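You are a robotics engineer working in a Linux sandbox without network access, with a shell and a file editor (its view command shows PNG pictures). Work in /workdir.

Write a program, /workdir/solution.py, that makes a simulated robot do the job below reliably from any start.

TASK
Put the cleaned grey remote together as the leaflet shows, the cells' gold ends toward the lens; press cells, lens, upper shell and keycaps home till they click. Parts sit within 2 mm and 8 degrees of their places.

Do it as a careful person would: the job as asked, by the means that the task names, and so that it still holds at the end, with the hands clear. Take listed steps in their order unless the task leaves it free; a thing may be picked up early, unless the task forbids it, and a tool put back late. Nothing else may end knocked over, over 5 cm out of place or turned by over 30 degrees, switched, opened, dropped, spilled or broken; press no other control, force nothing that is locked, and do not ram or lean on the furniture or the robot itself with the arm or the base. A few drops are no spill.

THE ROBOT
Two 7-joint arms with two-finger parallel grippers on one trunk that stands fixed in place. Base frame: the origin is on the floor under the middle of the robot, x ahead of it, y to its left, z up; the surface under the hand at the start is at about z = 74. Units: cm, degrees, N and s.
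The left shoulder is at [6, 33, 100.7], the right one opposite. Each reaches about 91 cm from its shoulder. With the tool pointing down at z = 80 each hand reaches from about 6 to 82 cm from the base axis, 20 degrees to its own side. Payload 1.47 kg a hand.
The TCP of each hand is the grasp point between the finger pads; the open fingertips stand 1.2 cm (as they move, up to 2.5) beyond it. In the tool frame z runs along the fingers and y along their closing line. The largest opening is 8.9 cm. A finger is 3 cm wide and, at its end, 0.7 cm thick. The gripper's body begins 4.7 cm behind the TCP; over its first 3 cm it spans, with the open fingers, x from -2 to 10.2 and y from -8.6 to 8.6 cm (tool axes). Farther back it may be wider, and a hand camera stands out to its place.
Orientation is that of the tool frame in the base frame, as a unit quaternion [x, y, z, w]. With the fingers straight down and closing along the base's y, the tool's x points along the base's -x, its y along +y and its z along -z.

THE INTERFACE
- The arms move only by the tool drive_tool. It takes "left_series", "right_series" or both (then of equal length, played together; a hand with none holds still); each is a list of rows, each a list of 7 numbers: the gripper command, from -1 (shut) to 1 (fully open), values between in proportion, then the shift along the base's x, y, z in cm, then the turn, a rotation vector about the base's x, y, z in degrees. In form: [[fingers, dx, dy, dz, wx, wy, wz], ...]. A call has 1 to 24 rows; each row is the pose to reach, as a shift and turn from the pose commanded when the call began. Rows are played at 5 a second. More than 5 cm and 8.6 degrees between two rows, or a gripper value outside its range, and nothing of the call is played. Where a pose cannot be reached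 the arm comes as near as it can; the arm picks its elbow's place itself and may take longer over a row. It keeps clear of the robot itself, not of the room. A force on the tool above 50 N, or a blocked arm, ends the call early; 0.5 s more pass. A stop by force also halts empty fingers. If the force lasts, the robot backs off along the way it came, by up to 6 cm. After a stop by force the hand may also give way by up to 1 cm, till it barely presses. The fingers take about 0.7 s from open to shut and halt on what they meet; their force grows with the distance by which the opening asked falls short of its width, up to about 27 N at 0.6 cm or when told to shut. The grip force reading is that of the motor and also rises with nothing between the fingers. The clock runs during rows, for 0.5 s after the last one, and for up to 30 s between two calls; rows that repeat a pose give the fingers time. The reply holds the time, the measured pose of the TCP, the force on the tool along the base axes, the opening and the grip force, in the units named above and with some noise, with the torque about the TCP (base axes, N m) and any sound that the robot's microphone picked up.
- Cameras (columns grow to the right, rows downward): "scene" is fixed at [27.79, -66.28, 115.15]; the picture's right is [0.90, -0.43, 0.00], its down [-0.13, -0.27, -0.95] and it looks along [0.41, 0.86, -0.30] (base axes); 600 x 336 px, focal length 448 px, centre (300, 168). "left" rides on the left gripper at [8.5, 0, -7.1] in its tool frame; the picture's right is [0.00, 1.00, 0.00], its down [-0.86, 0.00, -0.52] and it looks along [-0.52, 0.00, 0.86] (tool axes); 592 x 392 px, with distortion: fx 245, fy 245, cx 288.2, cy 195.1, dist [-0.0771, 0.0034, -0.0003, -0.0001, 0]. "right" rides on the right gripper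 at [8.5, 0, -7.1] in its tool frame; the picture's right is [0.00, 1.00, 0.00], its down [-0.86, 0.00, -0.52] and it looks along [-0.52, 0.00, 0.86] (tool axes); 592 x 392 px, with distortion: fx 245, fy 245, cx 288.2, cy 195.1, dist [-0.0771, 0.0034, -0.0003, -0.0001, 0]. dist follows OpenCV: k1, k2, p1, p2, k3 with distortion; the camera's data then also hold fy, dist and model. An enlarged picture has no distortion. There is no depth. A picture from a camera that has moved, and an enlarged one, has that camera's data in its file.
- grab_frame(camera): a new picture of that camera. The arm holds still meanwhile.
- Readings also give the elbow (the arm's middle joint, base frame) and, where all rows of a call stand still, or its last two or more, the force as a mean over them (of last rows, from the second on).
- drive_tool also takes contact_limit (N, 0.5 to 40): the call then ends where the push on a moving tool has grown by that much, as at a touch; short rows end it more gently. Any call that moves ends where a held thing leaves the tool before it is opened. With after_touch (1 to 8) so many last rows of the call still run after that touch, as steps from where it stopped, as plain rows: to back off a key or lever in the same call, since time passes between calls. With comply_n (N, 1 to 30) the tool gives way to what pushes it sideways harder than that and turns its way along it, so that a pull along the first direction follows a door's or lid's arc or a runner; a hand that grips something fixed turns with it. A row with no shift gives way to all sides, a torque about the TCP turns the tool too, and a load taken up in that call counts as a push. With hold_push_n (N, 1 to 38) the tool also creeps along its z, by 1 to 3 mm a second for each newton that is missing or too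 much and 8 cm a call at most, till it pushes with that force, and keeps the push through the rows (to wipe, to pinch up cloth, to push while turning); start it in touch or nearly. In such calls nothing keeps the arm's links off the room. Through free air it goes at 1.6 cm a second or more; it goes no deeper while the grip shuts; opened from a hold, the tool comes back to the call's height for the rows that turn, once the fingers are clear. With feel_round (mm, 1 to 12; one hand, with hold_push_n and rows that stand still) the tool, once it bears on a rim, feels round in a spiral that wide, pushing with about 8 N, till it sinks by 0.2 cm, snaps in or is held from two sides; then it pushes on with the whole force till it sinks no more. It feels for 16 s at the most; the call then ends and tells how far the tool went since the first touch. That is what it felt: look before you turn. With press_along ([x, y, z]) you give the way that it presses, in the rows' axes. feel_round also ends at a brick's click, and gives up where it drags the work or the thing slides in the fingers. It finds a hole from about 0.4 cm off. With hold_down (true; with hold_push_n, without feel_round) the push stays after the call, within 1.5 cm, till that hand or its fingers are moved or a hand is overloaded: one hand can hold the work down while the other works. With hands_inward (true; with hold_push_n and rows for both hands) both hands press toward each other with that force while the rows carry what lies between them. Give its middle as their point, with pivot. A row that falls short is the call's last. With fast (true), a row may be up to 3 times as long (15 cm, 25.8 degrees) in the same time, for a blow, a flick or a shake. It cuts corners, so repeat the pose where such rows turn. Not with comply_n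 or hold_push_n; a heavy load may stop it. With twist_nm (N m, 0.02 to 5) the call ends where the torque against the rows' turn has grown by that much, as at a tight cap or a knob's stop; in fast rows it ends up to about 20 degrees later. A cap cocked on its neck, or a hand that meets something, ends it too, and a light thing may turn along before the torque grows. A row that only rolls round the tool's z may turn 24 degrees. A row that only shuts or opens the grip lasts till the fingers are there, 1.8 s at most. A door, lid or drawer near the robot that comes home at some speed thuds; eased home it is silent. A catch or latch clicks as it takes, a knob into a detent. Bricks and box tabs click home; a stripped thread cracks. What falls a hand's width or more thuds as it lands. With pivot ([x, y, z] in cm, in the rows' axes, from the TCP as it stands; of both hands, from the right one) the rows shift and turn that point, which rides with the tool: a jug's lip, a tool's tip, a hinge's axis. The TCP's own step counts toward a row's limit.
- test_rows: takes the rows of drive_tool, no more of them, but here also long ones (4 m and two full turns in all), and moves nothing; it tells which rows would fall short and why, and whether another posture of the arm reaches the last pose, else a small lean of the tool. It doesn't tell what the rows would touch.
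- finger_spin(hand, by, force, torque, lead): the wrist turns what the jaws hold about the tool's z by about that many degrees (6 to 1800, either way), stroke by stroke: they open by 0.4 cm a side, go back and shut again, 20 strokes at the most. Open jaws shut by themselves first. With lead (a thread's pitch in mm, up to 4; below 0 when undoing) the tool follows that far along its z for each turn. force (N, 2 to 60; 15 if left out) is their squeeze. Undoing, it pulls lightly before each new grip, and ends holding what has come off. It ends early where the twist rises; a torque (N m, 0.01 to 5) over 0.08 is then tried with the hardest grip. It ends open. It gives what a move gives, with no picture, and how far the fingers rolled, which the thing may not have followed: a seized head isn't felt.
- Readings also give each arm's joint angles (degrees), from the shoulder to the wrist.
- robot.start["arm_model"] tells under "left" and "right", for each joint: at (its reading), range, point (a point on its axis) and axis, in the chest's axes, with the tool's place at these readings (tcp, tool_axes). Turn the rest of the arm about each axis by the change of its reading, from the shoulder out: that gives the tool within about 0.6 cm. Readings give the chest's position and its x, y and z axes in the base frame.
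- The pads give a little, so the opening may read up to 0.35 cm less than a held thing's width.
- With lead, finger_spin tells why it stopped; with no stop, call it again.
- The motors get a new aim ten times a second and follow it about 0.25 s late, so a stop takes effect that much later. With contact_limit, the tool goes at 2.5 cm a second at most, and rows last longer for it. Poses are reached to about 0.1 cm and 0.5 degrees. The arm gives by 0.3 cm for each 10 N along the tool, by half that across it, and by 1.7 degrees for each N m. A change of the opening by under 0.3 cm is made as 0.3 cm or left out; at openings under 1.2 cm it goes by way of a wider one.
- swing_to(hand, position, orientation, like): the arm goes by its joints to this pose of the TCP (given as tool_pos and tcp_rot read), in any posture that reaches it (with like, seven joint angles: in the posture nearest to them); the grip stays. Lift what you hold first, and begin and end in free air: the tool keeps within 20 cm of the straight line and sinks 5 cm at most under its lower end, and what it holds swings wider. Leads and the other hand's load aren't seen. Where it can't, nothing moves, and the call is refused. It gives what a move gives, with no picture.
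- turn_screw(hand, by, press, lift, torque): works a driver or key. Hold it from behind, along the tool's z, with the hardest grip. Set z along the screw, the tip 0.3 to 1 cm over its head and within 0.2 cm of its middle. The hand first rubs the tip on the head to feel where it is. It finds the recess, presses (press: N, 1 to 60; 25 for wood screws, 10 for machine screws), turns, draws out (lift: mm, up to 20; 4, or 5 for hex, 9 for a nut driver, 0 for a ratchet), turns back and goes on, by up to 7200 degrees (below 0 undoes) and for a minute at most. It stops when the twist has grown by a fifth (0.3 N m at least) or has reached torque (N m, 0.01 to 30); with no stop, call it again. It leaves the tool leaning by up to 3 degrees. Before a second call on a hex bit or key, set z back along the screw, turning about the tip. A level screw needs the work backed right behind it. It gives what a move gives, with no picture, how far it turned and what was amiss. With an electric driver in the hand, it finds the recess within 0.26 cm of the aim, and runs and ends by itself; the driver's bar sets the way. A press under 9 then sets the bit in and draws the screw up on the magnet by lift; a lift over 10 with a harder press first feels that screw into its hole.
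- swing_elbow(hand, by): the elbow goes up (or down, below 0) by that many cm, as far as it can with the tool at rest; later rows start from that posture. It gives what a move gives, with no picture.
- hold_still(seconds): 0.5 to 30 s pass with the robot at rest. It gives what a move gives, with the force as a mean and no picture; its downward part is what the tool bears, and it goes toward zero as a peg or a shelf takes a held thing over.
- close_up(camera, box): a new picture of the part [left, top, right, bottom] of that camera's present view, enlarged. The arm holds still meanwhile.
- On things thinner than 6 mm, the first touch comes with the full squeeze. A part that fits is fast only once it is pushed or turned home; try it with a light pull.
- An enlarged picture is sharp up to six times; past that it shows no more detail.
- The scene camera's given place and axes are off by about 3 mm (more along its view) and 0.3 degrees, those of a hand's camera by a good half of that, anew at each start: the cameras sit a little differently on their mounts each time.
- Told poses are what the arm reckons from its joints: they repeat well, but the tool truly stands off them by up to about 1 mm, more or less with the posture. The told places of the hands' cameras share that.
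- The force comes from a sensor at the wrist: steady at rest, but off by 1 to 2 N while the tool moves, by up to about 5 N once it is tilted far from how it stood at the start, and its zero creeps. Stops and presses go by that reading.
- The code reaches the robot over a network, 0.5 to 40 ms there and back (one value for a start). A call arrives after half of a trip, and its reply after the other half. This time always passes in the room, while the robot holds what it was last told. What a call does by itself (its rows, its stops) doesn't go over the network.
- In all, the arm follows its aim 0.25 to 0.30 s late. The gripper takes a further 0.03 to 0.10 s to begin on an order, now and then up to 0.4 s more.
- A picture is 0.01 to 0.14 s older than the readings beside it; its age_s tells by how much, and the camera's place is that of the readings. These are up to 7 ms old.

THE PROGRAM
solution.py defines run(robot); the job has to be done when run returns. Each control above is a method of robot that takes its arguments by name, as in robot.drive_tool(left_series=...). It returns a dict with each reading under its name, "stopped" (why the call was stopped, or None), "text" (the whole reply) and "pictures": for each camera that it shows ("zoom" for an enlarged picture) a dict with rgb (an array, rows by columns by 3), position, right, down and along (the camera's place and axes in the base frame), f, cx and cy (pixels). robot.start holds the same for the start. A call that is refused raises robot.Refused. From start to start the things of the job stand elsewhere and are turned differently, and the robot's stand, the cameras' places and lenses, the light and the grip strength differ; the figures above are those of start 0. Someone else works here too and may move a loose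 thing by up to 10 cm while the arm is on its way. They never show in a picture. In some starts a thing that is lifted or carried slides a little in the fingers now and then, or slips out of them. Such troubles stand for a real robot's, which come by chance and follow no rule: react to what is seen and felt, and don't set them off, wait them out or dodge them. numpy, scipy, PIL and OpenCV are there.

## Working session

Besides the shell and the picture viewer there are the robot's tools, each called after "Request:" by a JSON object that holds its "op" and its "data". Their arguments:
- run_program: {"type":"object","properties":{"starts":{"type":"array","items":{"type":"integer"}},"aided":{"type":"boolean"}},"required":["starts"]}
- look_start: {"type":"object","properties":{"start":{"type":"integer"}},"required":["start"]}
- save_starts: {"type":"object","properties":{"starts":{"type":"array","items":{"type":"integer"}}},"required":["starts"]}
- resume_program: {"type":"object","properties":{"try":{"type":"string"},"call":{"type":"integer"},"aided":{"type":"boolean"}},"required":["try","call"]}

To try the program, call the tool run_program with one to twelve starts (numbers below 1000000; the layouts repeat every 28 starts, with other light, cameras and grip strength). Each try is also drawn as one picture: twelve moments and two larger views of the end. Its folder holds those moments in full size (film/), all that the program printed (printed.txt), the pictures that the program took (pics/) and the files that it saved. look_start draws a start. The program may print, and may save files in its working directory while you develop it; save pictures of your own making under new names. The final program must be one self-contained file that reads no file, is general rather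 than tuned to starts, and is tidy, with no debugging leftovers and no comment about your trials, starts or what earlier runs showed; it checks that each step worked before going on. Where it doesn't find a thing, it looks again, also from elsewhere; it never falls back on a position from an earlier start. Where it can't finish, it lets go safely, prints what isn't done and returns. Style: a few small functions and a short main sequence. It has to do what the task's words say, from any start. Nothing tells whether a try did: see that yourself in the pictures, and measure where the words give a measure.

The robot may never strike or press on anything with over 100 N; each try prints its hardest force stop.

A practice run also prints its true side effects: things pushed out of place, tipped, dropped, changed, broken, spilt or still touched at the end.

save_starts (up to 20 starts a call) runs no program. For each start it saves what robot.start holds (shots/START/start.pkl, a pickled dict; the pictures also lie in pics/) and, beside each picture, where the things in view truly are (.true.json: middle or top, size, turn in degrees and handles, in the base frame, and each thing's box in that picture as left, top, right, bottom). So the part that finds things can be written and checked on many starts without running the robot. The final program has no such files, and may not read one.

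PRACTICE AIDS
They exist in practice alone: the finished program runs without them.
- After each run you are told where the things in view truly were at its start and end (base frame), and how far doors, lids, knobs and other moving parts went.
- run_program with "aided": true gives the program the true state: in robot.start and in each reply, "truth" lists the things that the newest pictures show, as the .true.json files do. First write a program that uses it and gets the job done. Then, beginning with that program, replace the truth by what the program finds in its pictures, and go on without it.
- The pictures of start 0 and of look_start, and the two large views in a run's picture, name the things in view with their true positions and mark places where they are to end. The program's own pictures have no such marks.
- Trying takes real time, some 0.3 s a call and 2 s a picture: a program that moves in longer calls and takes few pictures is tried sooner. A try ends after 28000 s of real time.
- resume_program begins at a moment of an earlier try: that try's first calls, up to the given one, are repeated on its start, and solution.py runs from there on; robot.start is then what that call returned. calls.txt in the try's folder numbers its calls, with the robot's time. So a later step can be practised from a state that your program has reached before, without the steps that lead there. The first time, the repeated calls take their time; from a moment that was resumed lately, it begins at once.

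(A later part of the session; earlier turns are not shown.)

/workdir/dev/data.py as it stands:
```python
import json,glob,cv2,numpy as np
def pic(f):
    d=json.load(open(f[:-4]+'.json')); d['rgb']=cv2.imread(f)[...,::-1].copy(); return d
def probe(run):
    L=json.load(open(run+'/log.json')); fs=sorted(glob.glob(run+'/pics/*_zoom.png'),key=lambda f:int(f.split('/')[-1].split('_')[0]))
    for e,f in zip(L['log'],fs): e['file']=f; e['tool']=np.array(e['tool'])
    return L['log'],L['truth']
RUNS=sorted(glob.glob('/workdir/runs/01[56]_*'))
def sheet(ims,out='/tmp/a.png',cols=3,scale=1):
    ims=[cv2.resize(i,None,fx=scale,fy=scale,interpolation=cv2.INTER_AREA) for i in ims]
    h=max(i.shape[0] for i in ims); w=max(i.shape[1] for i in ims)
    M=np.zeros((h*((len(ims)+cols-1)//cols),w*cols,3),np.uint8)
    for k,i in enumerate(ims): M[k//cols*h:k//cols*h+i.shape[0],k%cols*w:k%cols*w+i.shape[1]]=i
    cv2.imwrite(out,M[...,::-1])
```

```bash
cd /workdir && cat src/5_plan.py
```

```text
# ---------------------------------------------------------------- planning

HOVER = 3.5         # height of a hand over its goal before it goes down
DETOUR = 11         # cost above which a part is rather laid down and gripped anew


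def hand_points(arm):
    """Points on the hand and on what it holds."""
    held = put(inv(arm.load.grip), arm.load.shape.points[::3]) if arm.load else np.zeros((0, 3))
    return np.vstack([BODY, finger_points(arm.opening, 0)[::3], held])


def travel(arm, goal, relief):
    """Swings the hand to a pose, by way of higher ones where it would come near something."""
    best = None
    for lift in (0, 3, 7, 12, 18):
        ends = np.array([pose(unit(SHOULDER[arm.side] + 40 * Z - t[:3, 3]) * lift) @ t for t in (arm.tool, goal)])
        q, strain = postures(arm.side, ends)
        if not lift:
            q[0], strain[0] = arm.joints, 0
        if np.isfinite(strain).all():
            gaps = relief.gap(tool_at(arm.side, np.linspace(q[0], q[1], 30)), hand_points(arm))
            room = min(0, gaps.min() - min(1.3, gaps[0] - 0.25, gaps[-1] - 0.25))
            if best is None or room > best[0]:
                best = room, lift, ends, q[1]
    if best is None or best[0] < -0.6:
        raise Trouble(f'no clear way for the {arm.side} arm')
    _, lift, ends, joints = best
    if lift:
        arm.line(ends[0])
    arm.swing(ends[1], joints)
    if lift:
        arm.line(goal)


def viewpoint(arm, point, distance, slant, earlier, relief):
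    """Cost and tool pose of a slanting look at a point, from another side than the earlier views."""
    bearing, tilt, yaw, back, aside = RANDOM.uniform([0, 0, 0, -2, -35], [360, 45, 360, 22, 35], (3000, 5)).T
    frames = spin(Z, bearing) @ spin(Y, tilt) @ spin(Z, yaw) @ DOWN
    sight = (frames @ spin(Y, -back) @ spin(X, aside))[:, :3, 2]
    tools = pose(point - distance * sight) @ frames @ pose(-CAMERA)
    q, cost = postures(arm.side, tools)
    cost += abs(q - arm.joints).max(1) / 120 + abs(angle(sight, -Z) - slant) / 8
    for view in earlier:
        cost += np.maximum(0, 1.6 * slant - angle(sight, point - view.eye)) / 12
    line = point - sight[:, None] * np.linspace(1.5, distance, 20)[:, None]
    cost += 3 * np.clip(0.7 - (line[..., 2] - relief.at(line)).min(1), 0, 2)
    cost[relief.gap(tools, hand_points(arm)) < 1.6] = np.inf
    return cost.min(), tools[cost.argmin()]


def grips(shape):
    """For each way to shut the fingers on a part: its width there, tool poses in its frame and their costs."""
    half = shape.size / 2
    faces = [(1, spin(Y, 0))] + [(0, spin(Z, 90))] * int(half[0] > half[1]) + [(2, spin(X, 90)), (2, spin(X, -90))]
    for axis, facing in [faces[0], (1, spin(Z, 180))] if shape.big else faces:
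        rolls = [0] if shape.round and axis == 2 else np.arange(0, 360, 7.5)
        roll, aside, beyond = lattice(rolls, [0, -0.6, 0.6, -1.0, 1.0, -1.2], np.arange(-0.3, 0.46, 0.075)).T
        tools = facing @ spin(Y, roll) @ pose(np.c_[-aside, 0 * roll, beyond - tip(2 * half[axis])])
        face = shape.points[shape.points[:, axis] > half[axis] - 0.002]
        touch = put(inv(tools), lattice(*np.linspace(face.min(0), face.max(0), 5).T))
        bite = np.minimum(1.4 - abs(touch[..., 0]), tip(2 * half[axis]) - 0.1 - touch[..., 2]).max(1)
        cost = 12 * np.maximum(0, 0.55 - bite) ** 2 + 0.5 * abs(aside) - 0.5 * np.minimum(bite, 1)
        yield 2 * half[axis], tools[bite > 0.05], cost[bite > 0.05]


def reach(frames, holds, fingers, relief, drop):
    """Per arm and grip: the least cost among a part's like poses, and the tool pose that has it."""
    tools = frames[:, None] @ holds
    tilt = angle(tools[..., :3, 2], -Z)
    gap = np.full(tilt.shape, -np.inf)
    gap[tilt < 55] = relief.gap(tools[tilt < 55], fingers)
    free = gap >= -drop
    free[free] = relief.gap(tools[free], BODY) > 0.7
    options = {}
    for side in SHOULDER:
        cost = np.full(tilt.shape, np.inf)
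        cost[free] = np.maximum(postures(side, tools[free])[1], postures(side, pose(HOVER * Z) @ tools[free])[1])
        cost += tilt / 30 + 4 * np.maximum(0, 0.25 - gap)
        best = cost.argmin(0), np.arange(len(holds))
        options[side] = cost[best], tools[best]
    return options


def landing(part, frames):
    """How many tippings from upright a part will lie when let go in these poses, and how near it is to falling otherwise."""
    half, up = part.shape.size / 2, np.vstack([part.seat[2, :3], frames[:, 2, :3]])
    if part.shape.round:
        up = np.c_[norm(up[:, :2], axis=1), 0 * up[:, 0], up[:, 2]]
    face = np.eye(3)[(abs(up) / half).argmax(1)] * np.sign(up)
    lean = (abs(up) * (face == 0) / (half - part.shape.bevel)).max(1) / (up * face / half).sum(1)
    return 1 - face[1:] @ face[0], lean[1:]


def free_spots(part, relief):
    """Places with level ground all round."""
    spots = lattice(np.arange(40, 73, 3), np.arange(-39, 40, 3), [0])
    around = lattice(*[np.arange(-4.5, 5, 0.75) * (2.2 if part.shape.big else 1)] * 2, [0])
    heights = relief.at(spots[:, None] + around)
    spots[:, 2] = heights.max(1)
    return spots[(np.ptp(heights, axis=1) < 0.02) & (spots[:, 2] < MAT + 0.02)]


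def laying(side, part, width, holds, costs, relief, near, seat):
    """The best way to lay a part down, as near upright as may be: its cost, the grip's index and the tool pose."""
    spots, fingers, best = free_spots(part, relief), finger_points(width, 0.3), (np.inf, 0, None)
    far = min(SHOULDER.values(), key=lambda s: norm(s - seat))
    spot_cost = norm(spots - near, axis=1) / 40 + np.maximum(0, norm((spots - far)[:, :2], axis=1) - 60) / 3
    spot, yaw = lattice(range(len(spots)), [0, -25, 25, -60, 60]).reshape(-1, 2).T
    spot = spot.astype(int)
    for tilt in np.r_[-15:46:7.5, 50:66:3]:
        tool = spin(Y, -tilt) @ DOWN
        frames = tool @ inv(holds)
        tippings, lean = landing(part, frames)
        low = put(frames, part.shape.points)[..., 2].min(1)
        fall = np.maximum(0, low - put(tool, fingers)[:, 2].min() + 0.06)
        cost = costs + 10 * tippings + 8 * fall + 2 * lean + 25 * np.maximum(0, lean - 0.55) + 20 * (fall > 0.3)
        i = cost.argmin()
        if cost[i] < best[0] and len(spots):
            centred = pose([*-frames[i, :2, 3], fall[i] - low[i]]) @ tool
            tools = pose(spots[spot]) @ spin(Z, heading(side, spots[spot]) + yaw) @ centred
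            strain = np.maximum(postures(side, tools)[1], postures(side, pose(HOVER * Z) @ tools)[1])
            total = cost[i] + strain + spot_cost[spot] + np.where(relief.gap(tools, BODY) > 0.5, 0, np.inf)
            best = min(best, (total.min(), i, tools[total.argmin()]), key=lambda b: b[0])
    return best


Move = namedtuple('Move', 'cost side shape width slack grip pick place direct')


def plan(part, frame, seat, relief, busy, whim, slack=0.3):
    """How to take a part straight to its seat, or else to a place from where that is easier.

    `busy` is the arm at work, `whim` how far the choice is left to chance, and `slack` the room
    between each open finger and the part.
    """
    shape, picks, moves = part.shape, [], []
    for width, holds, costs in grips(shape):
        costs = costs + whim * RANDOM.random(len(costs))
        take = reach(frame @ shape.turns, holds, finger_points(width, slack), relief, -0.03)
        give = reach(pose(part.proud * Z) @ seat @ shape.turns, holds, finger_points(width, 0), relief, part.drop + 1e-3)
        lengthwise = part.drop and abs(part.seat[0] @ holds[0, :, 1]) > 0.9      # no room for that in the lower shell
        for side in SHOULDER:
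            cost = costs + take[side][0] + 0.7 * (side != busy)
            free = np.isfinite(cost)
            picks.append((side, width, holds[free], cost[free], take[side][1][free]))
            cost = cost + give[side][0] + (np.inf if lengthwise else 0)
            i = cost.argmin()
            moves.append(Move(cost[i], side, shape, width, slack, holds[i], take[side][1][i], give[side][1][i], True))
    if min(move.cost for move in moves) > DETOUR:
        for side, width, holds, costs, tools in (pick for pick in picks if len(pick[2])):
            cost, i, place = laying(side, part, width, holds, costs, relief, frame[:3, 3], seat[:3, 3])
            moves.append(Move(cost + DETOUR, side, shape, width, slack, holds[i], tools[i], place, False))
    move = min(moves, key=lambda m: m.cost)
    if np.isfinite(move.cost):
        return move
    if slack > 0.2:
        return plan(part, frame, seat, relief, busy, whim, 0.1)
    raise Trouble('there is no room to take hold')


def pressing(side, point, facing, relief):
    """Cost and tool pose that put the shut fingertips on a point."""
    options = [(0, x) for x in (0, -0.6, 0.6, -1, 1)] + [(t, -1.4 * np.sign(t)) for t in (-20, -10, 10, 20, 30)]
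    yaw, tilt, aside = np.array([(yaw, *option) for yaw in range(0, 360, 45) for option in options]).T
    tools = pose(point, facing) @ spin(Z, yaw) @ spin(Y, -tilt) @ DOWN @ pose(np.c_[-aside, 0 * yaw, 0 * yaw - tip(0)])
    cost = postures(side, tools)[1] + abs(tilt) / 20 + abs(aside) / 2 + (yaw % 90) / 30
    cost += 10 * np.clip(0.2 - relief.gap(tools, finger_points(0, 0.1)), 0, None)
    return cost + np.where(relief.gap(tools, BODY) > 0.7, 0, np.inf), tools
```

```bash
cd /workdir && cat src/6_job.py; cat dev/hook.py
```

```text
# ---------------------------------------------------------------- the workplace

PARK = {'left': pose([36, 45, 102]) @ DOWN, 'right': pose([36, -45, 102]) @ DOWN}


class Thing:
    """A loose thing: a patch of colour at first, a shape with its pose after a close look."""

    def __init__(self, colour, block, shape=None):
        self.colour, self.block, self.shape = colour, block, shape
        self.pose, self.doubt = None, 0

    @property
    def place(self):
        return (self.block.min(0) + self.block.max(0)) / 2

    def put_at(self, shape, frame):
        self.shape, self.pose, self.block, self.doubt = shape, frame, put(frame, shape.points), 0
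        return self

    def forget(self, below=None):
        """Marks it for a new look, where it was or below a point."""
        if below is not None:
            self.block = prism(self.block + below - self.place, min(below[2] - MAT, 2.5))
        self.pose, self.shape = None, self.shape if self.shape and self.shape.big else None
        return self


def prism(outline, top):
    """The body between an outline on the work mat and a height above it."""
    flat = cv2.convexHull(outline[:, :2].astype(np.float32))[:, 0]
    return np.vstack([np.insert(flat, 2, z, 1) for z in (MAT, MAT + top)])


def small_things(views, ground, mat):
    """One thing for each small patch of a part's colour. Those on something else or far off are in doubt."""
    things = []
    for colour in sorted({part.colour for part in STEPS}):
        found = [patch for view in views for patch in patches(view, colour, MAT + 0.65) if 0.3 < patch[1] < 12]
        for outline, area in sorted(found, key=lambda patch: -patch[1]):
            thing = Thing(colour, prism(outline, 1.45))
            below = np.median(ground.at(outline)) - MAT
            beyond = norm(np.maximum(0, abs(put(inv(mat), [thing.place])[0]) - WORK_MAT.size / 2))
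            thing.doubt = abs(np.log(area / 3)) + beyond / 5 + 10 * (below > 0.2)
            if below < 4 and thing.place[1] > -48 and all(
                    norm(other.place - thing.place) > 1.7 for other in things if other.colour == colour):
                things.append(thing)
    return things


class Workplace:
    """Both arms, and what their cameras have found on the table."""

    def __init__(self, robot):
        self.arms = {side: Arm(robot, side) for side in SHOULDER}
        self.arm = self.arms['left']
        self.mat = self.remote = None
        self.fixed, self.things, self.seated = [], [], []

    def relief(self, but=None):
        blocks = self.fixed + [t.block for t in self.things + self.seated if t is not but and t.doubt < 10]
        return Relief(blocks + ([] if self.mat is None else [put(self.mat, WORK_MAT.points)]))

    def use(self, side):
        """Gives the work to one arm; the other one stands back."""
        for arm in self.arms.values():
            if arm.side != side and norm(arm.tool - PARK[arm.side]) > 1:
                travel(arm, PARK[arm.side], self.relief())
        self.arm = self.arms.get(side)
        return self.arm

    def scan(self, side):
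        """Pictures of one half of the table. The fingers and the mat's colour also gauge the camera."""
        arm, views, mounts = self.use(side), [], []
        arm.grip(5)
        rows = [(50, 12), (59, 23), (69, 33)]
        for (x, tilt), y in zip(rows + rows[::-1], np.repeat([33, 11], 3) * np.sign(SHOULDER[side][1])):
            tools = pose([x, y, 106] + RANDOM.uniform(-2, 2, (12, 3))) @ spin(Y, -tilt) @ DOWN @ pose(-CAMERA)
            travel(arm, tools[postures(side, tools)[1].argmin()], self.relief())
            views.append(arm.snap(put(arm.tool, [CAMERA + [-7, 0, 32.3]])[0], 12).without())
            if self.mat is None and x != 59:
                close = arm.snap(put(arm.tool, [[1, 0, 1]])[0], 2.6).from_hand()
                mounts.append(arm.camera - fit([close], finger_edges, np.eye(4), [0.3] * 3 + [0.01] * 3, (0.45,), 1e-4).pose[:3, 3])
        if mounts:
            arm.camera = np.median(mounts, 0)
            arm.gain = np.float32(TEAL / np.median(np.vstack([view.rgb[view.mask('teal')] for view in views]), 0))
            log('gauge', side, arm.camera - CAMERA, np.ptp(mounts, axis=0), 1 / arm.gain)  #D
        return views

    def survey(self):
        """Takes stock of the table anew."""
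        views = [view for side in sorted(SHOULDER, key=lambda s: s != self.arm.side) for view in self.scan(side)]
        mat, big = regions(views)
        if len(mat) < 10000:
            raise Trouble('the work mat is not to be seen')
        first, self.things = self.mat is None, []
        if first:
            self.mat = rectangle(mat, (TABLE + MAT) / 2)
        for outline, area, green in big:
            place = outline.mean(0)
            log('region', place, round(area), round(green, 2))  #D
            if place[0] > self.mat[0, 3] + 14 and green < 0.5:
                self.fixed += [prism(outline, 0) + [0.56 * k, 0, k] for k in range(26)] * first     # the leaflet leans back
            elif 45 < area < 160 and (self.remote is None or norm(place - self.remote[:3, 3]) > 3):
                shape = BOARD if green > 0.5 else KEY_MAT if area < 88 else UPPER if area < 117 or not first else LOWER
                self.things.append(Thing('green' if shape is BOARD else 'white', prism(outline, 2.1), shape))
        self.things += small_things(views, self.relief(), self.mat)
        log('spots', ' '.join(f'{t.colour}{t.place[:2].round(1)}{t.doubt:.1f}' for t in self.things if t.doubt < 10))  #D

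    def look(self, point, distance, slant, span, earlier):
        """A close-up of a point, by the arm that has the easier way to it."""
        relief = self.relief()
        options = {side: viewpoint(arm, point, distance, slant, earlier, relief) for side, arm in self.arms.items()}
        side = min(options, key=lambda s: options[s][0] + 2 * (s != self.arm.side))
        if np.isinf(options[side][0]):
            raise Trouble('it lies out of reach')
        travel(self.use(side), options[side][1], relief)
        return self.arm.snap(point, span).without()

    def examine_big(self, thing):
        """Finds the pose of a shell, the circuit board or the key mat."""
        shape, views = thing.shape, []
        guess = rectangle(thing.block, MAT + 0.8 * (shape is not LOWER))
        for count in range(1, 5):
            views.append(self.look(guess[:3, 3], 27, 22, 9.5, views))
            if count > 1:
                fits = [fit(views, shape.edges, guess @ spin(Z, turn), [0.4, 0.4, 0.4, 2, 2, 2], (0.45, 0.2)) for turn in (0, 180)]
                rival, best = sorted(fits, key=lambda f: f.evidence)
                log('big', shape.size, best.pose[:3, 3], f'q {best.share:.2f} ev {best.evidence:.0f} {rival.evidence:.0f}')  #D
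                if best.share > 0.5 and best.evidence > rival.evidence + 10:
                    break
        if best.share < 0.35:
            return self.things.remove(thing)
        thing.put_at(shape, at_rest(views, shape, best.pose))
        compare(thing)  #D

    def examine_small(self, thing):
        """Looks at a patch from several sides, until it is plain what lies there and which way up."""
        shapes = list(dict.fromkeys(p.shape for p in STEPS if p.colour == thing.colour and not p.shape.big))
        near, views = thing.place, []
        for count in range(1, 6):
            views.append(self.look(near, 16, 42, 1.1 + 0.7 * shapes[0].size.max(), views))
            if not any(area > 0.25 for _, area in patches(views[0], thing.colour, near[2])):
                log('absent', thing.colour, near)  #D
                return self.things.remove(thing)
            near = middle(views, thing.colour, near)
            if count > 1:
                fits = [(f, shape) for shape in shapes for f in locate(shape, thing.colour, views, near)]
                best, shape = max(fits, key=lambda pair: pair[0].evidence)
                rivals = [f.evidence for f, s in fits if s is not shape or angle(f.pose[:3, 2], best.pose[:3, 2]) > 30]
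                log('small', thing.colour, shape.size, f'n {count} tilt {angle(best.pose[:3, 2], Z):.0f} q {best.share:.2f} ev {best.evidence:.0f} {max(rivals, default=0):.0f}')  #D
                if best.evidence > max(rivals, default=0) + 25 and best.share > 0.55 or count > 2 and best.share < 0.4:
                    break
        keep(views, shape, best)  #D
        if best.share < 0.4 or any(norm(t.place - best.pose[:3, 3]) < 0.7 for t in self.things + self.seated if t.pose is not None):
            return self.things.remove(thing)
        frame = at_rest(views, shape, best.pose)
        thing.put_at(shape, frame @ spin(Z, np.degrees(np.arctan2(frame[2, 1], frame[2, 0])) * shape.round))
        compare(thing)  #D
        self.note_surroundings(thing, views)

    def note_surroundings(self, thing, views):
        """Drops the patches that a part explains; notes the chocks and the mat's edge near it."""
        own = Relief([put(thing.pose, thing.shape.points * (1 + 0.7 / thing.shape.size))])
        self.things = [t for t in self.things if t.shape or own.at(t.place) == TABLE]
        views = [view.without([thing.block]) for view in views]
        self.mat = fit(views, WORK_MAT.edges, self.remote @ pose([0, 0, (TABLE - MAT) / 2]) @ spin(Z, 90),
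                       [0.2, 0.2, 0.01, 0.01, 0.01, 0.3], (0.35,)).pose
        for view in views:
            for outline, area in patches(view, 'black', MAT + 0.17):
                speck = outline.mean(0)
                if 0.04 < area < 0.5 and (abs(put(inv(self.mat), [speck])[0, :2]) < WORK_MAT.size[:2] / 2 - 1).all() \
                        and norm(speck - self.remote[:3, 3]) > 10:
                    self.fixed.append(disc(0.5, MAT + 0.33, speck[:2]))

    def examine(self, thing):
        (self.examine_big if thing.shape and thing.shape.big else self.examine_small)(thing)

    def find(self, shape, colour):
        """A loose thing of this kind, with its pose and those of its close neighbours known."""
        for search in range(4):
            for thing in sorted(self.things, key=lambda t: t.doubt):
                if thing in self.things and thing.pose is None and thing.colour == colour \
                        and thing.shape is (shape if shape.big else None) and (thing.doubt < 10 or search > 1):
                    self.examine(thing)
                if thing in self.things and thing.pose is not None and (thing.shape, thing.colour) == (shape, colour):
                    for other in sorted(self.things, key=lambda t: t.colour != 'gold'):
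                        if other in self.things and not other.shape and other.doubt < 10 and not shape.big \
                                and norm((other.block[:, None] - thing.block)[..., :2], axis=2).min() < 1.3:
                            self.examine(other)
                    return thing
            self.survey()
        raise Trouble('it is nowhere to be seen')

    def find_remote(self):
        shell = self.find(LOWER, 'white')
        self.things.remove(shell)
        self.remote = shell.pose
        self.fixed += [put(self.remote, block) for block in LOWER_BLOCKS]


# ---------------------------------------------------------------- the job

ENTRY = 1.5         # height over its goal from which a hand goes down slowly


def descend(arm, goal, beyond, force, way=-Z):
    """Goes gently to a pose and `beyond` it, unless it touches something; tells how far short it ends."""
    arm.line(pose(-ENTRY * way) @ goal, step=0.5, contact_limit=6)
    if not arm.stopped:
        arm.settle(pose(-ENTRY * way) @ goal)
        arm.line(pose(beyond * way) @ goal, step=0.1, contact_limit=force)
    log('descend', (arm.tool - goal)[:3, 3], arm.force, arm.stopped)  #D
    return (goal - arm.tool)[:3, 3] @ way


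def pick(place, thing, move):
    """Takes a part, after a last look at it from above."""
    arm, shape = place.use(move.side), thing.shape
    across = move.pick[:3, 1]
    way = unit(across * across[2] - Z)
    arm.grip(move.width + 2 * move.slack)
    travel(arm, pose(-HOVER * way) @ move.pick, place.relief())
    view = arm.snap(thing.place, 1.2 + 0.4 * shape.size.max()).without()
    seen = fit([view], shape.edges, thing.pose, FLAT, (0.3, 0.1))
    cover = 1 if shape.big else colour_score(shape, thing.colour, [view], thing.place)(seen.pose[None])[0]
    log('relook', between(thing.pose, seen.pose)[:3], f'q {seen.share:.2f} cover {cover:.2f}')  #D
    keep([view], shape, seen)  #D
    if seen.share < 0.35 or cover < 0 or norm(between(thing.pose, seen.pose)) > 0.4:
        raise Trouble('it no longer lies where it was')
    goal = seen.pose @ inv(thing.pose) @ move.pick
    if descend(arm, goal, 0, 3, way) > 0.2:
        raise Trouble('the fingers met something on their way down')
    arm.grip(0)
    log('closed', arm.opening, arm.force)  #D
    if not -0.4 < arm.opening - move.width < 0.25:
        arm.grip(move.width + 2 * move.slack)
        raise Trouble('the fingers missed it')
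    arm.load = move._replace(grip=move.grip @ pose((inv(goal) @ arm.tool)[:3, 3] * [1, 0, 1]))
    place.things.remove(thing)
    if shape.big and thing.block[:, 2].min() > MAT + 0.3:
        place.fixed.append(prism(thing.block, SUPPORT))
    arm.shift(-HOVER * way, step=1)


def in_hand(arm):
    """Pose of the held part in the tool frame, as the hand's camera sees it."""
    shape, guess = arm.load.shape, inv(arm.load.grip)
    view = arm.snap(put(arm.tool, [guess[:3, 3] + 2 * X * shape.big])[0], 0.9 + 0.33 * shape.size.max()).without().from_hand()
    seen = fit([view], shape.edges, guess, [0.1, 0.02, 0.003, 0.3, 0.1, 0.3], (0.15,))
    slid = fit([view], shape.edges, guess, [0.3, 0.02, 0.3, 0.3, 8, 0.3], (0.6, 0.3, 0.12))
    log('in hand', between(guess, seen.pose)[:3], f'q {seen.share:.2f}', between(guess, slid.pose)[:3], f'pitch {np.degrees(between(guess, slid.pose)[4]):.1f} q {slid.share:.2f}')  #D
    if shape.big or slid.share > seen.share + 0.12 or abs(seen.pose - guess)[0, 3] > 0.16:
        seen = slid
        if not shape.big: log('SLID')  #D
    keep([view], shape, seen)  #D
    if seen.share < 0.3:
        raise Trouble('it has shifted in the fingers')
    arm.load = arm.load._replace(grip=inv(seen.pose))
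    return seen.pose


def sight_remote(place, point, span):
    """The remote's pose as the working arm's camera sees it."""
    arm = place.arm
    hidden = [put(arm.tool @ inv(arm.load.grip), arm.load.shape.points)] if arm.load else []
    upper = [thing for thing in place.seated if thing.shape is UPPER]
    shape, guess = (UPPER, upper[0].pose) if upper else (LOWER, place.remote)
    hidden += [thing.block for thing in place.seated[place.seated.index(upper[0]) + 1 if upper else 0:]]
    view = arm.snap(point, span).without(hidden)
    seen = fit([view], shape.edges, guess, [0.15, 0.15, 0.003, 0.02, 0.02, 0.4], (0.3, 0.1))
    log('remote', between(guess, seen.pose)[:3], np.degrees(between(guess, seen.pose)[3:]), f'q {seen.share:.2f}')  #D
    keep([view], shape, seen)  #D
    if seen.share < 0.3:
        raise Trouble('its seat is not to be made out')
    return seen.pose @ inv(guess) @ place.remote


def let_go(arm):
    width, arm.load = arm.load.width, None
    arm.grip(width + 0.55)
    arm.shift(HOVER * Z, step=1)


def insert(place, part):
    """Sets the held part into its seat, and tells where that is."""
    arm, relief = place.arm, place.relief()
    aside = place.remote[:3, 1] * np.sign(SHOULDER[arm.side][1]) * 7 * part.shape.big
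    for offset in (0, 0.09, -0.09, 0.17, -0.17):        # along the line of sight, where the camera is least sure
        travel(arm, pose(HOVER * Z + aside) @ arm.load.place, relief)
        held = in_hand(arm)
        seat = sight_remote(place, (place.remote @ part.seat)[:3, 3], 7 if part.shape.big else 3.5) @ part.seat
        tools = pose(part.proud * Z) @ seat @ part.shape.turns @ inv(held)
        goal = min(tools, key=lambda tool: norm((tool - arm.tool)[:3, :3]))
        arm.load = arm.load._replace(place=goal)
        goal = pose(offset * unit(goal[:3, 0] * [1, 1, 0])) @ goal
        rest = max(0, -relief.gap(goal[None], finger_points(arm.load.width, 0))[0])
        if np.isinf(postures(arm.side, goal[None])[1][0]):
            break
        if part.shape.big:
            arm.line(pose(HOVER * Z) @ goal)
        short = descend(arm, goal, 0.3, 2.5)
        log('short', round(short, 2), 'rest', round(rest, 2))  #D
        if short < min(rest, part.drop + 0.1) + 0.2:
            let_go(arm)
            return seat
        arm.shift(HOVER * Z, step=1)
    raise Trouble('it does not go into its seat')


def press(place, part, seat):
    """Presses a part home with the shut fingers until it clicks."""
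    relief, options = place.relief(), []
    top = np.r_[seat[:2, 3], put(seat, part.shape.points)[:, 2].max() + part.proud]
    for side, arm in place.arms.items():
        costs, tools = pressing(side, top, place.remote[:3, :3], relief)
        costs += norm(tools[:, :3, :3] - arm.tool[:3, :3], axis=(1, 2)) / 2 + 2 * (arm is not place.arm)
        options.append((costs.min(), side, tools[costs.argmin()]))
    _, side, goal = min(options)
    clicked = place.arm.clicked
    arm = place.use(side)
    arm.clicked = clicked
    arm.grip(0)
    travel(arm, pose(2.2 * Z) @ goal, relief)
    rest = arm.force
    short = descend(arm, goal, 0.4, 3)
    way, depth = -Z - 0.27 * unit((top - SHOULDER[arm.side]) * [1, 1, 0]), 0
    while short < 0.35 and not arm.clicked and norm(arm.force - rest) < 40 and depth < 3:
        arm.shift(0.25 * way)
        depth += 0.25
    log('pressed', arm.clicked, (arm.tool - goal)[:3, 3], arm.force - rest, depth)  #D
    arm.shift(-depth * way + HOVER * Z, step=1)
    if not arm.clicked:
        raise Trouble('it does not click home')


def check(place, part, seat):
    """Makes sure by eye that a part lies in its seat."""
    seen = fit([place.arm.snap(seat[:3, 3], 7).without()], part.shape.edges, seat, [0.2, 0.2, 0.1, 1, 1, 1], (0.3, 0.1))
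    log('check', between(seat, seen.pose)[:3], np.degrees(between(seat, seen.pose)[3:]), f'q {seen.share:.2f}')  #D
    if seen.share < 0.35 or norm(between(seat, seen.pose)[:3]) > 0.3:
        raise Trouble('it does not lie in its seat')


def lay_down(place, part, goal=None):
    """Lays the held part on a free spot."""
    arm, move, relief = place.arm, place.arm.load, place.relief()
    if goal is None:
        seat = (place.remote @ part.seat)[:3, 3]
        goal = laying(arm.side, part, move.width, move.grip[None], np.zeros(1), relief, arm.tool[:3, 3], seat)[2]
    if goal is not None:
        travel(arm, pose(HOVER * Z) @ goal, relief)
        descend(arm, goal, 0.4, 2)
    place.things.append(Thing(part.colour, put(arm.tool @ inv(move.grip), part.shape.points), part.shape if part.shape.big else None))
    let_go(arm)


def assemble(place, part):
    """Brings one part home, from wherever it lies or comes to lie."""
    for attempt in range(10):
        thing, seat = None, place.remote @ part.seat
        try:
            if place.arm.load:
                lay_down(place, part)
            thing = place.find(part.shape, part.colour)
            move = plan(part, thing.pose, seat, place.relief(thing), place.arm.side, 0.3 * attempt)
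            log('PLAN', part.name, move.side, f'cost {move.cost:.1f} w {move.width} direct {move.direct}', inv(move.grip)[:3, 3], f'tilts {angle(move.pick[:3, 2], -Z):.0f} {angle(move.place[:3, 2], -Z):.0f}')  #D
            pick(place, thing, move)
            if not move.direct:
                lay_down(place, part, move.place)
                continue
            place.arm.clicked = False
            sighted = insert(place, part)
            (press if part.proud else check)(place, part, sighted)
            place.seated.append(thing.put_at(part.shape, seat))
            return
        except (Trouble, place.arm.robot.Refused) as trouble:
            print(f'{part.name}: {trouble}')
            if thing in place.things:
                thing.forget()
            elif thing and not place.arm.load:
                place.things.append(thing.forget(put(place.arm.tool, [[0, 0, 2.5]])[0]))
            place.arm.shift(HOVER * Z, step=1)
    raise Trouble(f'the {part.name} could not be fitted')


def run(robot):
    place = Workplace(robot)
    try:
        place.find_remote()
        for part in STEPS:
            assemble(place, part)
    except (Trouble, robot.Refused) as trouble:
        print(f'{trouble}; not done:', ', '.join(part.name for part in STEPS[len(place.seated):]))
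        if place.arm.load:
            lay_down(place, STEPS[len(place.seated)])
    place.use(None)
    final(place)  #D


# ---- development only
import pickle, time as _time, traceback as _tb
np.set_printoptions(precision=2, suppress=True, linewidth=250)
_S = dict(truth=[], t=0, n=0, k=0)
_LOG = open('dev.log', 'w')
def log(*a):
    print(f"[{_S['n']} {_S['t']:.0f}s]", *a, file=_LOG, flush=True)
def print(*a, _p=print, **k):
    _p(*a, **k)
    if 'file' not in k: log('!!!', *a)
def compare(thing):
    T = [t for t in _S['truth'] if norm(np.array(t['centre']) - thing.pose[:3, 3]) < 3]
    if T:
        t = min(T, key=lambda t: norm(np.array(t['centre']) - thing.pose[:3, 3]))
        log('   truth', t['name'], t['centre'], 'err', thing.pose[:3, 3] - t['centre'], 'tilt', t['tilt'], round(angle(thing.pose[:3, 2], Z)))
    else: log('   at', thing.pose[:3, 3], 'tilt', round(angle(thing.pose[:3, 2], Z)))
def keep(views, shape, f):
    ims = []
    for v, s in zip(views, f.shifts):
        v = v.shifted(s)
        im = (255 * np.clip(v.rgb / np.percentile(v.rgb, 99.7), 0, 1) ** 0.7).astype(np.uint8)
        im[v.clear == 0] = im[v.clear == 0] * 0.6
        P, _ = shape.edges(v, f.pose)
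        for u in v.project(put(f.pose, P)):
            if abs(u).max() < 5000: cv2.circle(im, tuple(np.round(u).astype(int).tolist()), 1, (0, 255, 255), -1)
        ims.append(cv2.resize(im, (592, 392)))
    cv2.imwrite(f"k{_S['n']:04d}.jpg", np.hstack(ims)[..., ::-1])
class _Robot:
    def __init__(s, robot): s._r = robot; s.start = robot.start; s.Refused = robot.Refused
    def __getattr__(s, name):
        def call(**k):
            r = getattr(s._r, name)(**k); _S['n'] += 1; _S['t'] = r.get('time_s', _S['t'])
            if r.get('truth'): _S['truth'] = r['truth']
            if r.get('heard'): log('   heard', r['heard'])
            if r.get('stopped') and 'contact_limit' not in k: log('   STOP', name, r['stopped'])
            if name == 'close_up':
                a = _S['place'].arms[k['camera']]
                _S.setdefault('pics', []).append(dict(n=_S['n'], point=_S['point'], side=a.side, tool=a.tool, opening=a.opening, camera=a.camera, gain=a.gain, load=a.load and a.load.grip, truth=r.get('truth')))
            return r
        return call
_init = Workplace.__init__
def _i(self, robot): _init(self, robot); _S['place'] = self
Workplace.__init__ = _i
_snap = Arm.snap
def _s(self, point, span): _S['point'] = point; return _snap(self, point, span)
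Arm.snap = _s
_run = run
def run(robot):
    t0 = _time.time()
    try: _run(_Robot(robot))
    except Exception: print(_tb.format_exc())
    pickle.dump(_S.get('pics'), open('pics.pkl', 'wb'))
    print('seated', len(_S['place'].seated), 'calls', _S['n'], 'robot s', round(_S['t']), 'real s', round(_time.time() - t0))
def final(place):
    try:
        v = place.look(place.remote[:3, 3] + 2 * Z, 24, 25, 7, [])
        keep([v], UPPER, Fit(place.remote @ pose([0, 0, 1.95]), 0, 0, np.zeros((1, 3))))
        import os; os.rename(f"k{_S['n']:04d}.jpg", 'k9999.jpg')
    except Exception as e: print('final', e)
```

```bash
cd /workdir && cat /tmp/w1.py; cat dev/replay.py; cat /tmp/r1.py; cat lg.py; cat dev/off.py; ls runs; ls start0/pics
```

```text
exec(open('/workdir/dev/replay.py').read())
P0=dict(jl=12,jw=.8,jy=3.35,jz=.7,jbl=12.05,jbw=.85,el=.7,ew=3.1,ex=9.2,ebl=.75,ebw=3.15,rl=15.2,rw=.18,ry=2.53,rz=1.5,fl=.2,fw=.8,fx=8.45,fy=1.5,bw=3.8,
  g0=-.8,g1=-2.28,g2=-5.25,lw=1.04,ly=1.1,lz=.3,ol=17.6,ow=5.8,orad=.9,oz=1.2,il=16.6,iw=4.8,irad=.4,slot=1.05,bl=17.6,bwid=5.8,
  cl=.6,cw=.25,cx0=-1.4,cx1=-4.6,cy=.68,cz=.85,tl=.2,tw=.8,tx0=-.6,tx1=-5.4,tz=1.2,px=-1.55,pl=.65,pw=.12,mx=-4.6,ml=.12,mw=.6,pd=.55,pz=1.5,bd=.95)
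def model(p,parts=False):
    g=type('P',(),p); S=SIDES
    jig=[ring(g.jl,g.jw,0,g.jz,(0,g.jy*s)) for s in S]+[ring(g.el,g.ew,0,g.ez if s>0 else g.ez2,(g.ex*s,0)) for s in S]
    feet=[ring(g.jbl,g.jbw,0,0,(0,g.jy*s)) for s in S]+[ring(g.ebl,g.ebw,0,0,(g.ex*s,0)) for s in S]+[ring(g.bl,g.bwid,g.orad,0)]
    ribs=[ring(g.rl,g.rw,0,g.rz,(0,g.ry*s)) for s in S]+[ring(g.fl,g.fw,0,g.rz,(g.fx,g.fy*s)) for s in S]+[ring(g.fl,g.bw,0,g.rz,(-g.fx,0))]
    labels=[ring(a-b,g.lw,0,g.lz,((a+b)/2,g.ly*s)) for a,b in((g.g0,g.g1),(g.g1,g.g2)) for s in S]
    signs=[ring(l,w,0,g.lz,(x,g.ly*s)) for l,w,x in((g.pl,g.pw,g.px),(g.pw,g.pl,g.px),(g.ml,g.mw,g.mx)) for s in S]
    o,i=ring(g.ol,g.ow,g.orad,g.oz),ring(g.il,g.iw,g.irad,g.oz)[::-1]
    rim=[np.vstack([o,[[g.ol/2,-g.slot,g.oz],[g.il/2,-g.slot,g.oz]],i,[[g.il/2,g.slot,g.oz],[g.ol/2,g.slot,g.oz]]])]
    clips=[ring(g.cl,g.cw,0,g.cz,(x,1.1*s+g.cy*t)) for x in(g.cx0,g.cx1) for s in S for t in S]
    cont=[ring(g.tl,g.tw,0,g.tz,(x,1.1*s)) for x in(g.tx0,g.tx1) for s in S]
    posts=[disc(g.pd,g.pz,c) for c in ((2,1.7),(2,-1.7),(-6.6,1.4))]+[disc(g.bd,g.pz,c) for c in PINS]
    G=dict(jig=jig,feet=feet,ribs=ribs,labels=labels,signs=signs,rim=rim,clips=clips,cont=cont,posts=posts)
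    def mk(marks):
        t=Tray.__new__(Tray); Shape.__init__(t,(17.6,5.8,2.4),marks=marks,solid=False); t.relief=REL; return t
    return G,mk
REL=Relief([ring(11.85,.8,0,.78,(0,3.35*s)) for s in SIDES]+[ring(.7,3.1,0,.4,(9.2*s,0)) for s in SIDES]+LOWER_BLOCKS[4:]+[ring(.2,3.8,0,1.5,(-8.45,0))],0)
def data():
    D=[]
    for run in allruns('018','019'):
        seen={}
        for k,n,v,sh,step,remote,b in events(run):
            if k=='remote' and step<4 and step not in seen:
                seen[step]=1; w,shape,g=remote_view(v,sh,step,remote); D.append((f'{run[9:]}:{n}',step,w,g))
        V=runviews(run)
        for n in (38,40): D.append((f'{run[9:]}:{n}',-1,V[n].without(),remote))
    return D
SP=[0.15, 0.15, 0.003, 0.02, 0.02, 0.4]
if __name__=='__main__':
  G,mk=model(P0); M=mk(sum(G.values(),[])); ims=[]
  for tag,step,w,g in data():
    t0=time.time(); f=fit([w],M.edges,g,SP,(0.3,0.1)); print(tag,step,between(g,f.pose)[:2].round(2),'d %.2f q %.2f'%(f.shifts[0,2],f.share),end=' | ')
    if tag in('110:189','97:55','87:269','84:55'): ims.append(draw(w.shifted(f.shifts[0]),[(M.edges,f.pose)],scale=1.35,gam=.8))
  sheet(ims,cols=2)
exec(open('/workdir/dev/sets.py').read())
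SH={'cell':CELL,'lens':LENS,'circuit':BOARD,'key':KEY_MAT,'upper':UPPER,'black':ROUND,'red':ROUND,'white':ROUND,'green':LONG,'blue':LONG,'yellow':SQUARE,'orange':SQUARE}
def events(run):
    d=glob.glob('/workdir/runs/'+run+'*')[0]; V=runviews(run); remote=None; step=0
    for l in open(d+'/dev.log'):
        m=re.match(r'\[(\d+) \S+ +(.*)',l)
        if not m: continue
        n,b=int(m[1]),m[2]
        if b.startswith('at ') and remote is None: remote=pose([float(x) for x in b[b.index('[')+1:b.index(']')].split()])
        if b.startswith('pressed True') or (b.startswith('check')): step+=1
        if b.startswith('PLAN'): sh=SH[b.split()[1]]
        for k in ('in hand','remote'):
            if b.startswith(k): yield k,n,V[n],sh,step,remote,b
def remote_view(v,sh,step,remote):
    hidden=[put(v.tool@inv(v.grip),sh.points)]; seated=[put(remote@p.seat,p.shape.points) for p in STEPS[:step]]
    shape,guess=(UPPER,remote@STEPS[5].seat) if step>5 else (LOWER,remote)
    return v.without(hidden+seated[6 if step>5 else 0:]),shape,guess
exec(open('/workdir/dev/replay.py').read())
for run in allruns(*sys.argv[1:]):
    print('==',run); last=None; cnt={}
    for k,n,v,sh,step,remote,b in events(run):
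        cnt[k,step]=cnt.get((k,step),0)+1
        if cnt[k,step]>1: continue
        if k=='in hand':
            g=inv(v.grip); f=fit([aimed(v.without().from_hand(),g[:3,3])],sh.edges,g,[0.1, 0.02, 0.003, 0.3, 0.1, 0.3], (0.15,)); s=fit([aimed(v.without().from_hand(),g[:3,3])],sh.edges,g,[0.3, 0.02, 0.3, 0.3, 8, 0.3], (0.6, 0.3, 0.12))
            print(n,STEPS[step].name[:6].ljust(6),v.arm.side[0],'hand',between(g,f.pose)[:2].round(2),'d %.2f q %.2f'%(f.shifts[0,2],f.share),'slid',between(g,s.pose)[[0,2]].round(2),'q %.2f'%s.share,end=' | ')
        else:
            w,shape,g=remote_view(v,sh,step,remote); f=fit([w],shape.edges,g,[0.15, 0.15, 0.003, 0.02, 0.02, 0.4], (0.3, 0.1))
            print('remote',between(g,f.pose)[:2].round(2),'d %.2f q %.2f'%(f.shifts[0,2],f.share),'was',b[-4:])
import sys,glob,re
for run in sorted(sum([glob.glob('/workdir/runs/'+a+'*') for a in sys.argv[1:]],[])):
    L=open(run+'/dev.log').read().split('\n'); print('==',run.split('/')[-1]); prev=''; tries=0
    for l in L:
        b=re.sub(r' \d+s\]',']',l); b=re.sub(r'\s+',' ',b).replace('[ ','['); show=False
        if '!!!' in l or 'STOP' in l or 'absent' in l or 'direct False' in l or 'thud' in l: show=True
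        if 'SLID' in l: b=prev; show=True
        m=re.search(r'truth .* err \[(.*)\] tilt (\S+) (\d+)',l)
        if m:
            e=max(abs(float(x)) for x in m[1].split()); n=re.search(r' n (\d)',prev)
            if e>0.2 or ('cell' not in l and abs(float(m[2])-float(m[3]))>4) or (n and int(n[1])>3): show=True; b=re.sub(r'small \w+ \[.*?\]','',prev)+b[b.index(']')+1:].replace(' keycap','')
        if re.search(r'\] short',l):
            tries+=1; sh.append(l.split()[3])
        if 'PLAN' in l: tries=0; sh=[]; name=' '.join(l.split()[3:5])
        if ('pressed' in l or '] check' in l) and tries>1: show=True; b=b[:b.index(']')+1]+f' {name} shorts '+' '.join(sh)
        if 'spots' in l and len(sys.argv)>1 and int(l[1:l.index(' ')])>60: show=True; b=b[:b.index(']')+1]+' survey'
        if show: print(b[:170])
        prev=re.sub(r'\s+',' ',re.sub(r' \d+s\]',']',l)).replace('[ ','[')
import sys,glob,time; sys.path.insert(0,'/workdir/dev')
from data import *
for f in sorted(glob.glob('/workdir/src/*.py')): exec(compile(open(f).read(),f,'exec'))
np.set_printoptions(precision=3,suppress=True,linewidth=190)
class A:
    def __init__(s,side): s.side=side; s.camera=CAMERA+0.; s.gain=np.full(3,1/220,np.float32)
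def load(run):
    L,T=probe(run); arms={s:A(s) for s in SHOULDER}; V=[]
    for e in L:
        a=arms[e['side']]; a.tool=e['tool']; a.opening=e['opening']; v=View(pic(e['file']),a,np.array(e['point'])); v.tag=e['tag']; v.point=np.array(e['point']); V.append(v)
    return arms,V,T
def draw(v,items=(),box=None,scale=1,gam=0.7):
    im=(255*np.clip(v.rgb/np.percentile(v.rgb,99.7),0,1)**gam).astype(np.uint8)
    im[v.clear==0]//=2
    im=cv2.resize(im,None,fx=scale,fy=scale,interpolation=cv2.INTER_CUBIC)
    for edges,fr in items:
        P,_=edges(v,fr)
        for u in (v.project(put(fr,P))+.5)*scale-.5:
            if abs(u).max()<5000: cv2.circle(im,tuple(np.round(u).astype(int).tolist()),0 if scale<2 else 1,(0,255,255),-1)
    if box is not None:
        c=(v.project(box[0])*scale).astype(int); r=box[1]; im=cv2.copyMakeBorder(im,r,r,r,r,0); c=np.clip(c,0,np.array(im.shape[1::-1])-2*r); im=im[c[1]:c[1]+2*r,c[0]:c[0]+2*r]
    return im.copy()
import pickle
def guess_point(P,p):
    d=np.array(P['along'])+np.array(P['right'])*(296-P['cx'])/P['f']+np.array(P['down'])*(196-P['cy'])/P['f']
    return np.array(P['position'])+d*(75.3-P['position'][2])/d[2]
def runviews(run):
    run=glob.glob('/workdir/runs/'+run+'*')[0]; P=pickle.load(open(run+'/pics.pkl','rb'))
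    fs=sorted(glob.glob(run+'/pics/*_zoom.png'),key=lambda f:int(f.split('/')[-1].split('_')[0]))
    cams={}
    class L(dict):
        def __missing__(s,n):
            k=[p['n'] for p in P].index(n); p=P[k]; a=A(p['side']); a.tool=p['tool']; a.opening=p['opening']
            last=[q for q in P if q['side']==p['side']][-1]; a.camera=cams.get(p['side'],CAMERA); a.gain=last['gain']
            P_=pic(fs[k]); v=View(P_,a,p['point'] if 'point' in p else guess_point(P_,p)); v.grip=p['load']; v.truth=p['truth']; s[n]=v; return v
    V=L(); V.ns=[p['n'] for p in P]
    for side in SHOULDER: cams[side]=gauge([V[p['n']] for p in P[:20] if p['side']==side and V[p['n']].f>700])
    V.clear(); return V
def aimed(w,point):
    sight=(np.array(point)-w.eye)@w.axes; w.scale=w.f/sight[2]; w.aim=unit(np.array([np.cross(Y, sight), np.cross(sight, np.cross(Y, sight)), sight])).T; return w
def gauge(vs): return CAMERA-np.median([fit([aimed(v.from_hand(),[1,0,1])],finger_edges,np.eye(4),[.3]*3+[.01]*3,(.45,),1e-4).pose[:3,3] for v in vs],0)
log=compare=keep=lambda *a:None
002_start1
004_start0
005_start5
006_start5
007_start5
008_start15
008_start2
008_start3
009_start5
010_start5
011_start5
012_start5
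013_start15
014_start16
014_start22
014_start26
014_start27
015_start30
016_start31
016_start36
016_start38
016_start39
016_start41
016_start43
016_start45
016_start46
016_start49
016_start51
016_start54
016_start56
017_start12
017_start5
018_start5
019_start106
019_start110
019_start84
019_start87
019_start95
019_start97
020_start95
000_left.json
000_left.png
000_right.json
000_right.png
000_scene.json
000_scene.png
```

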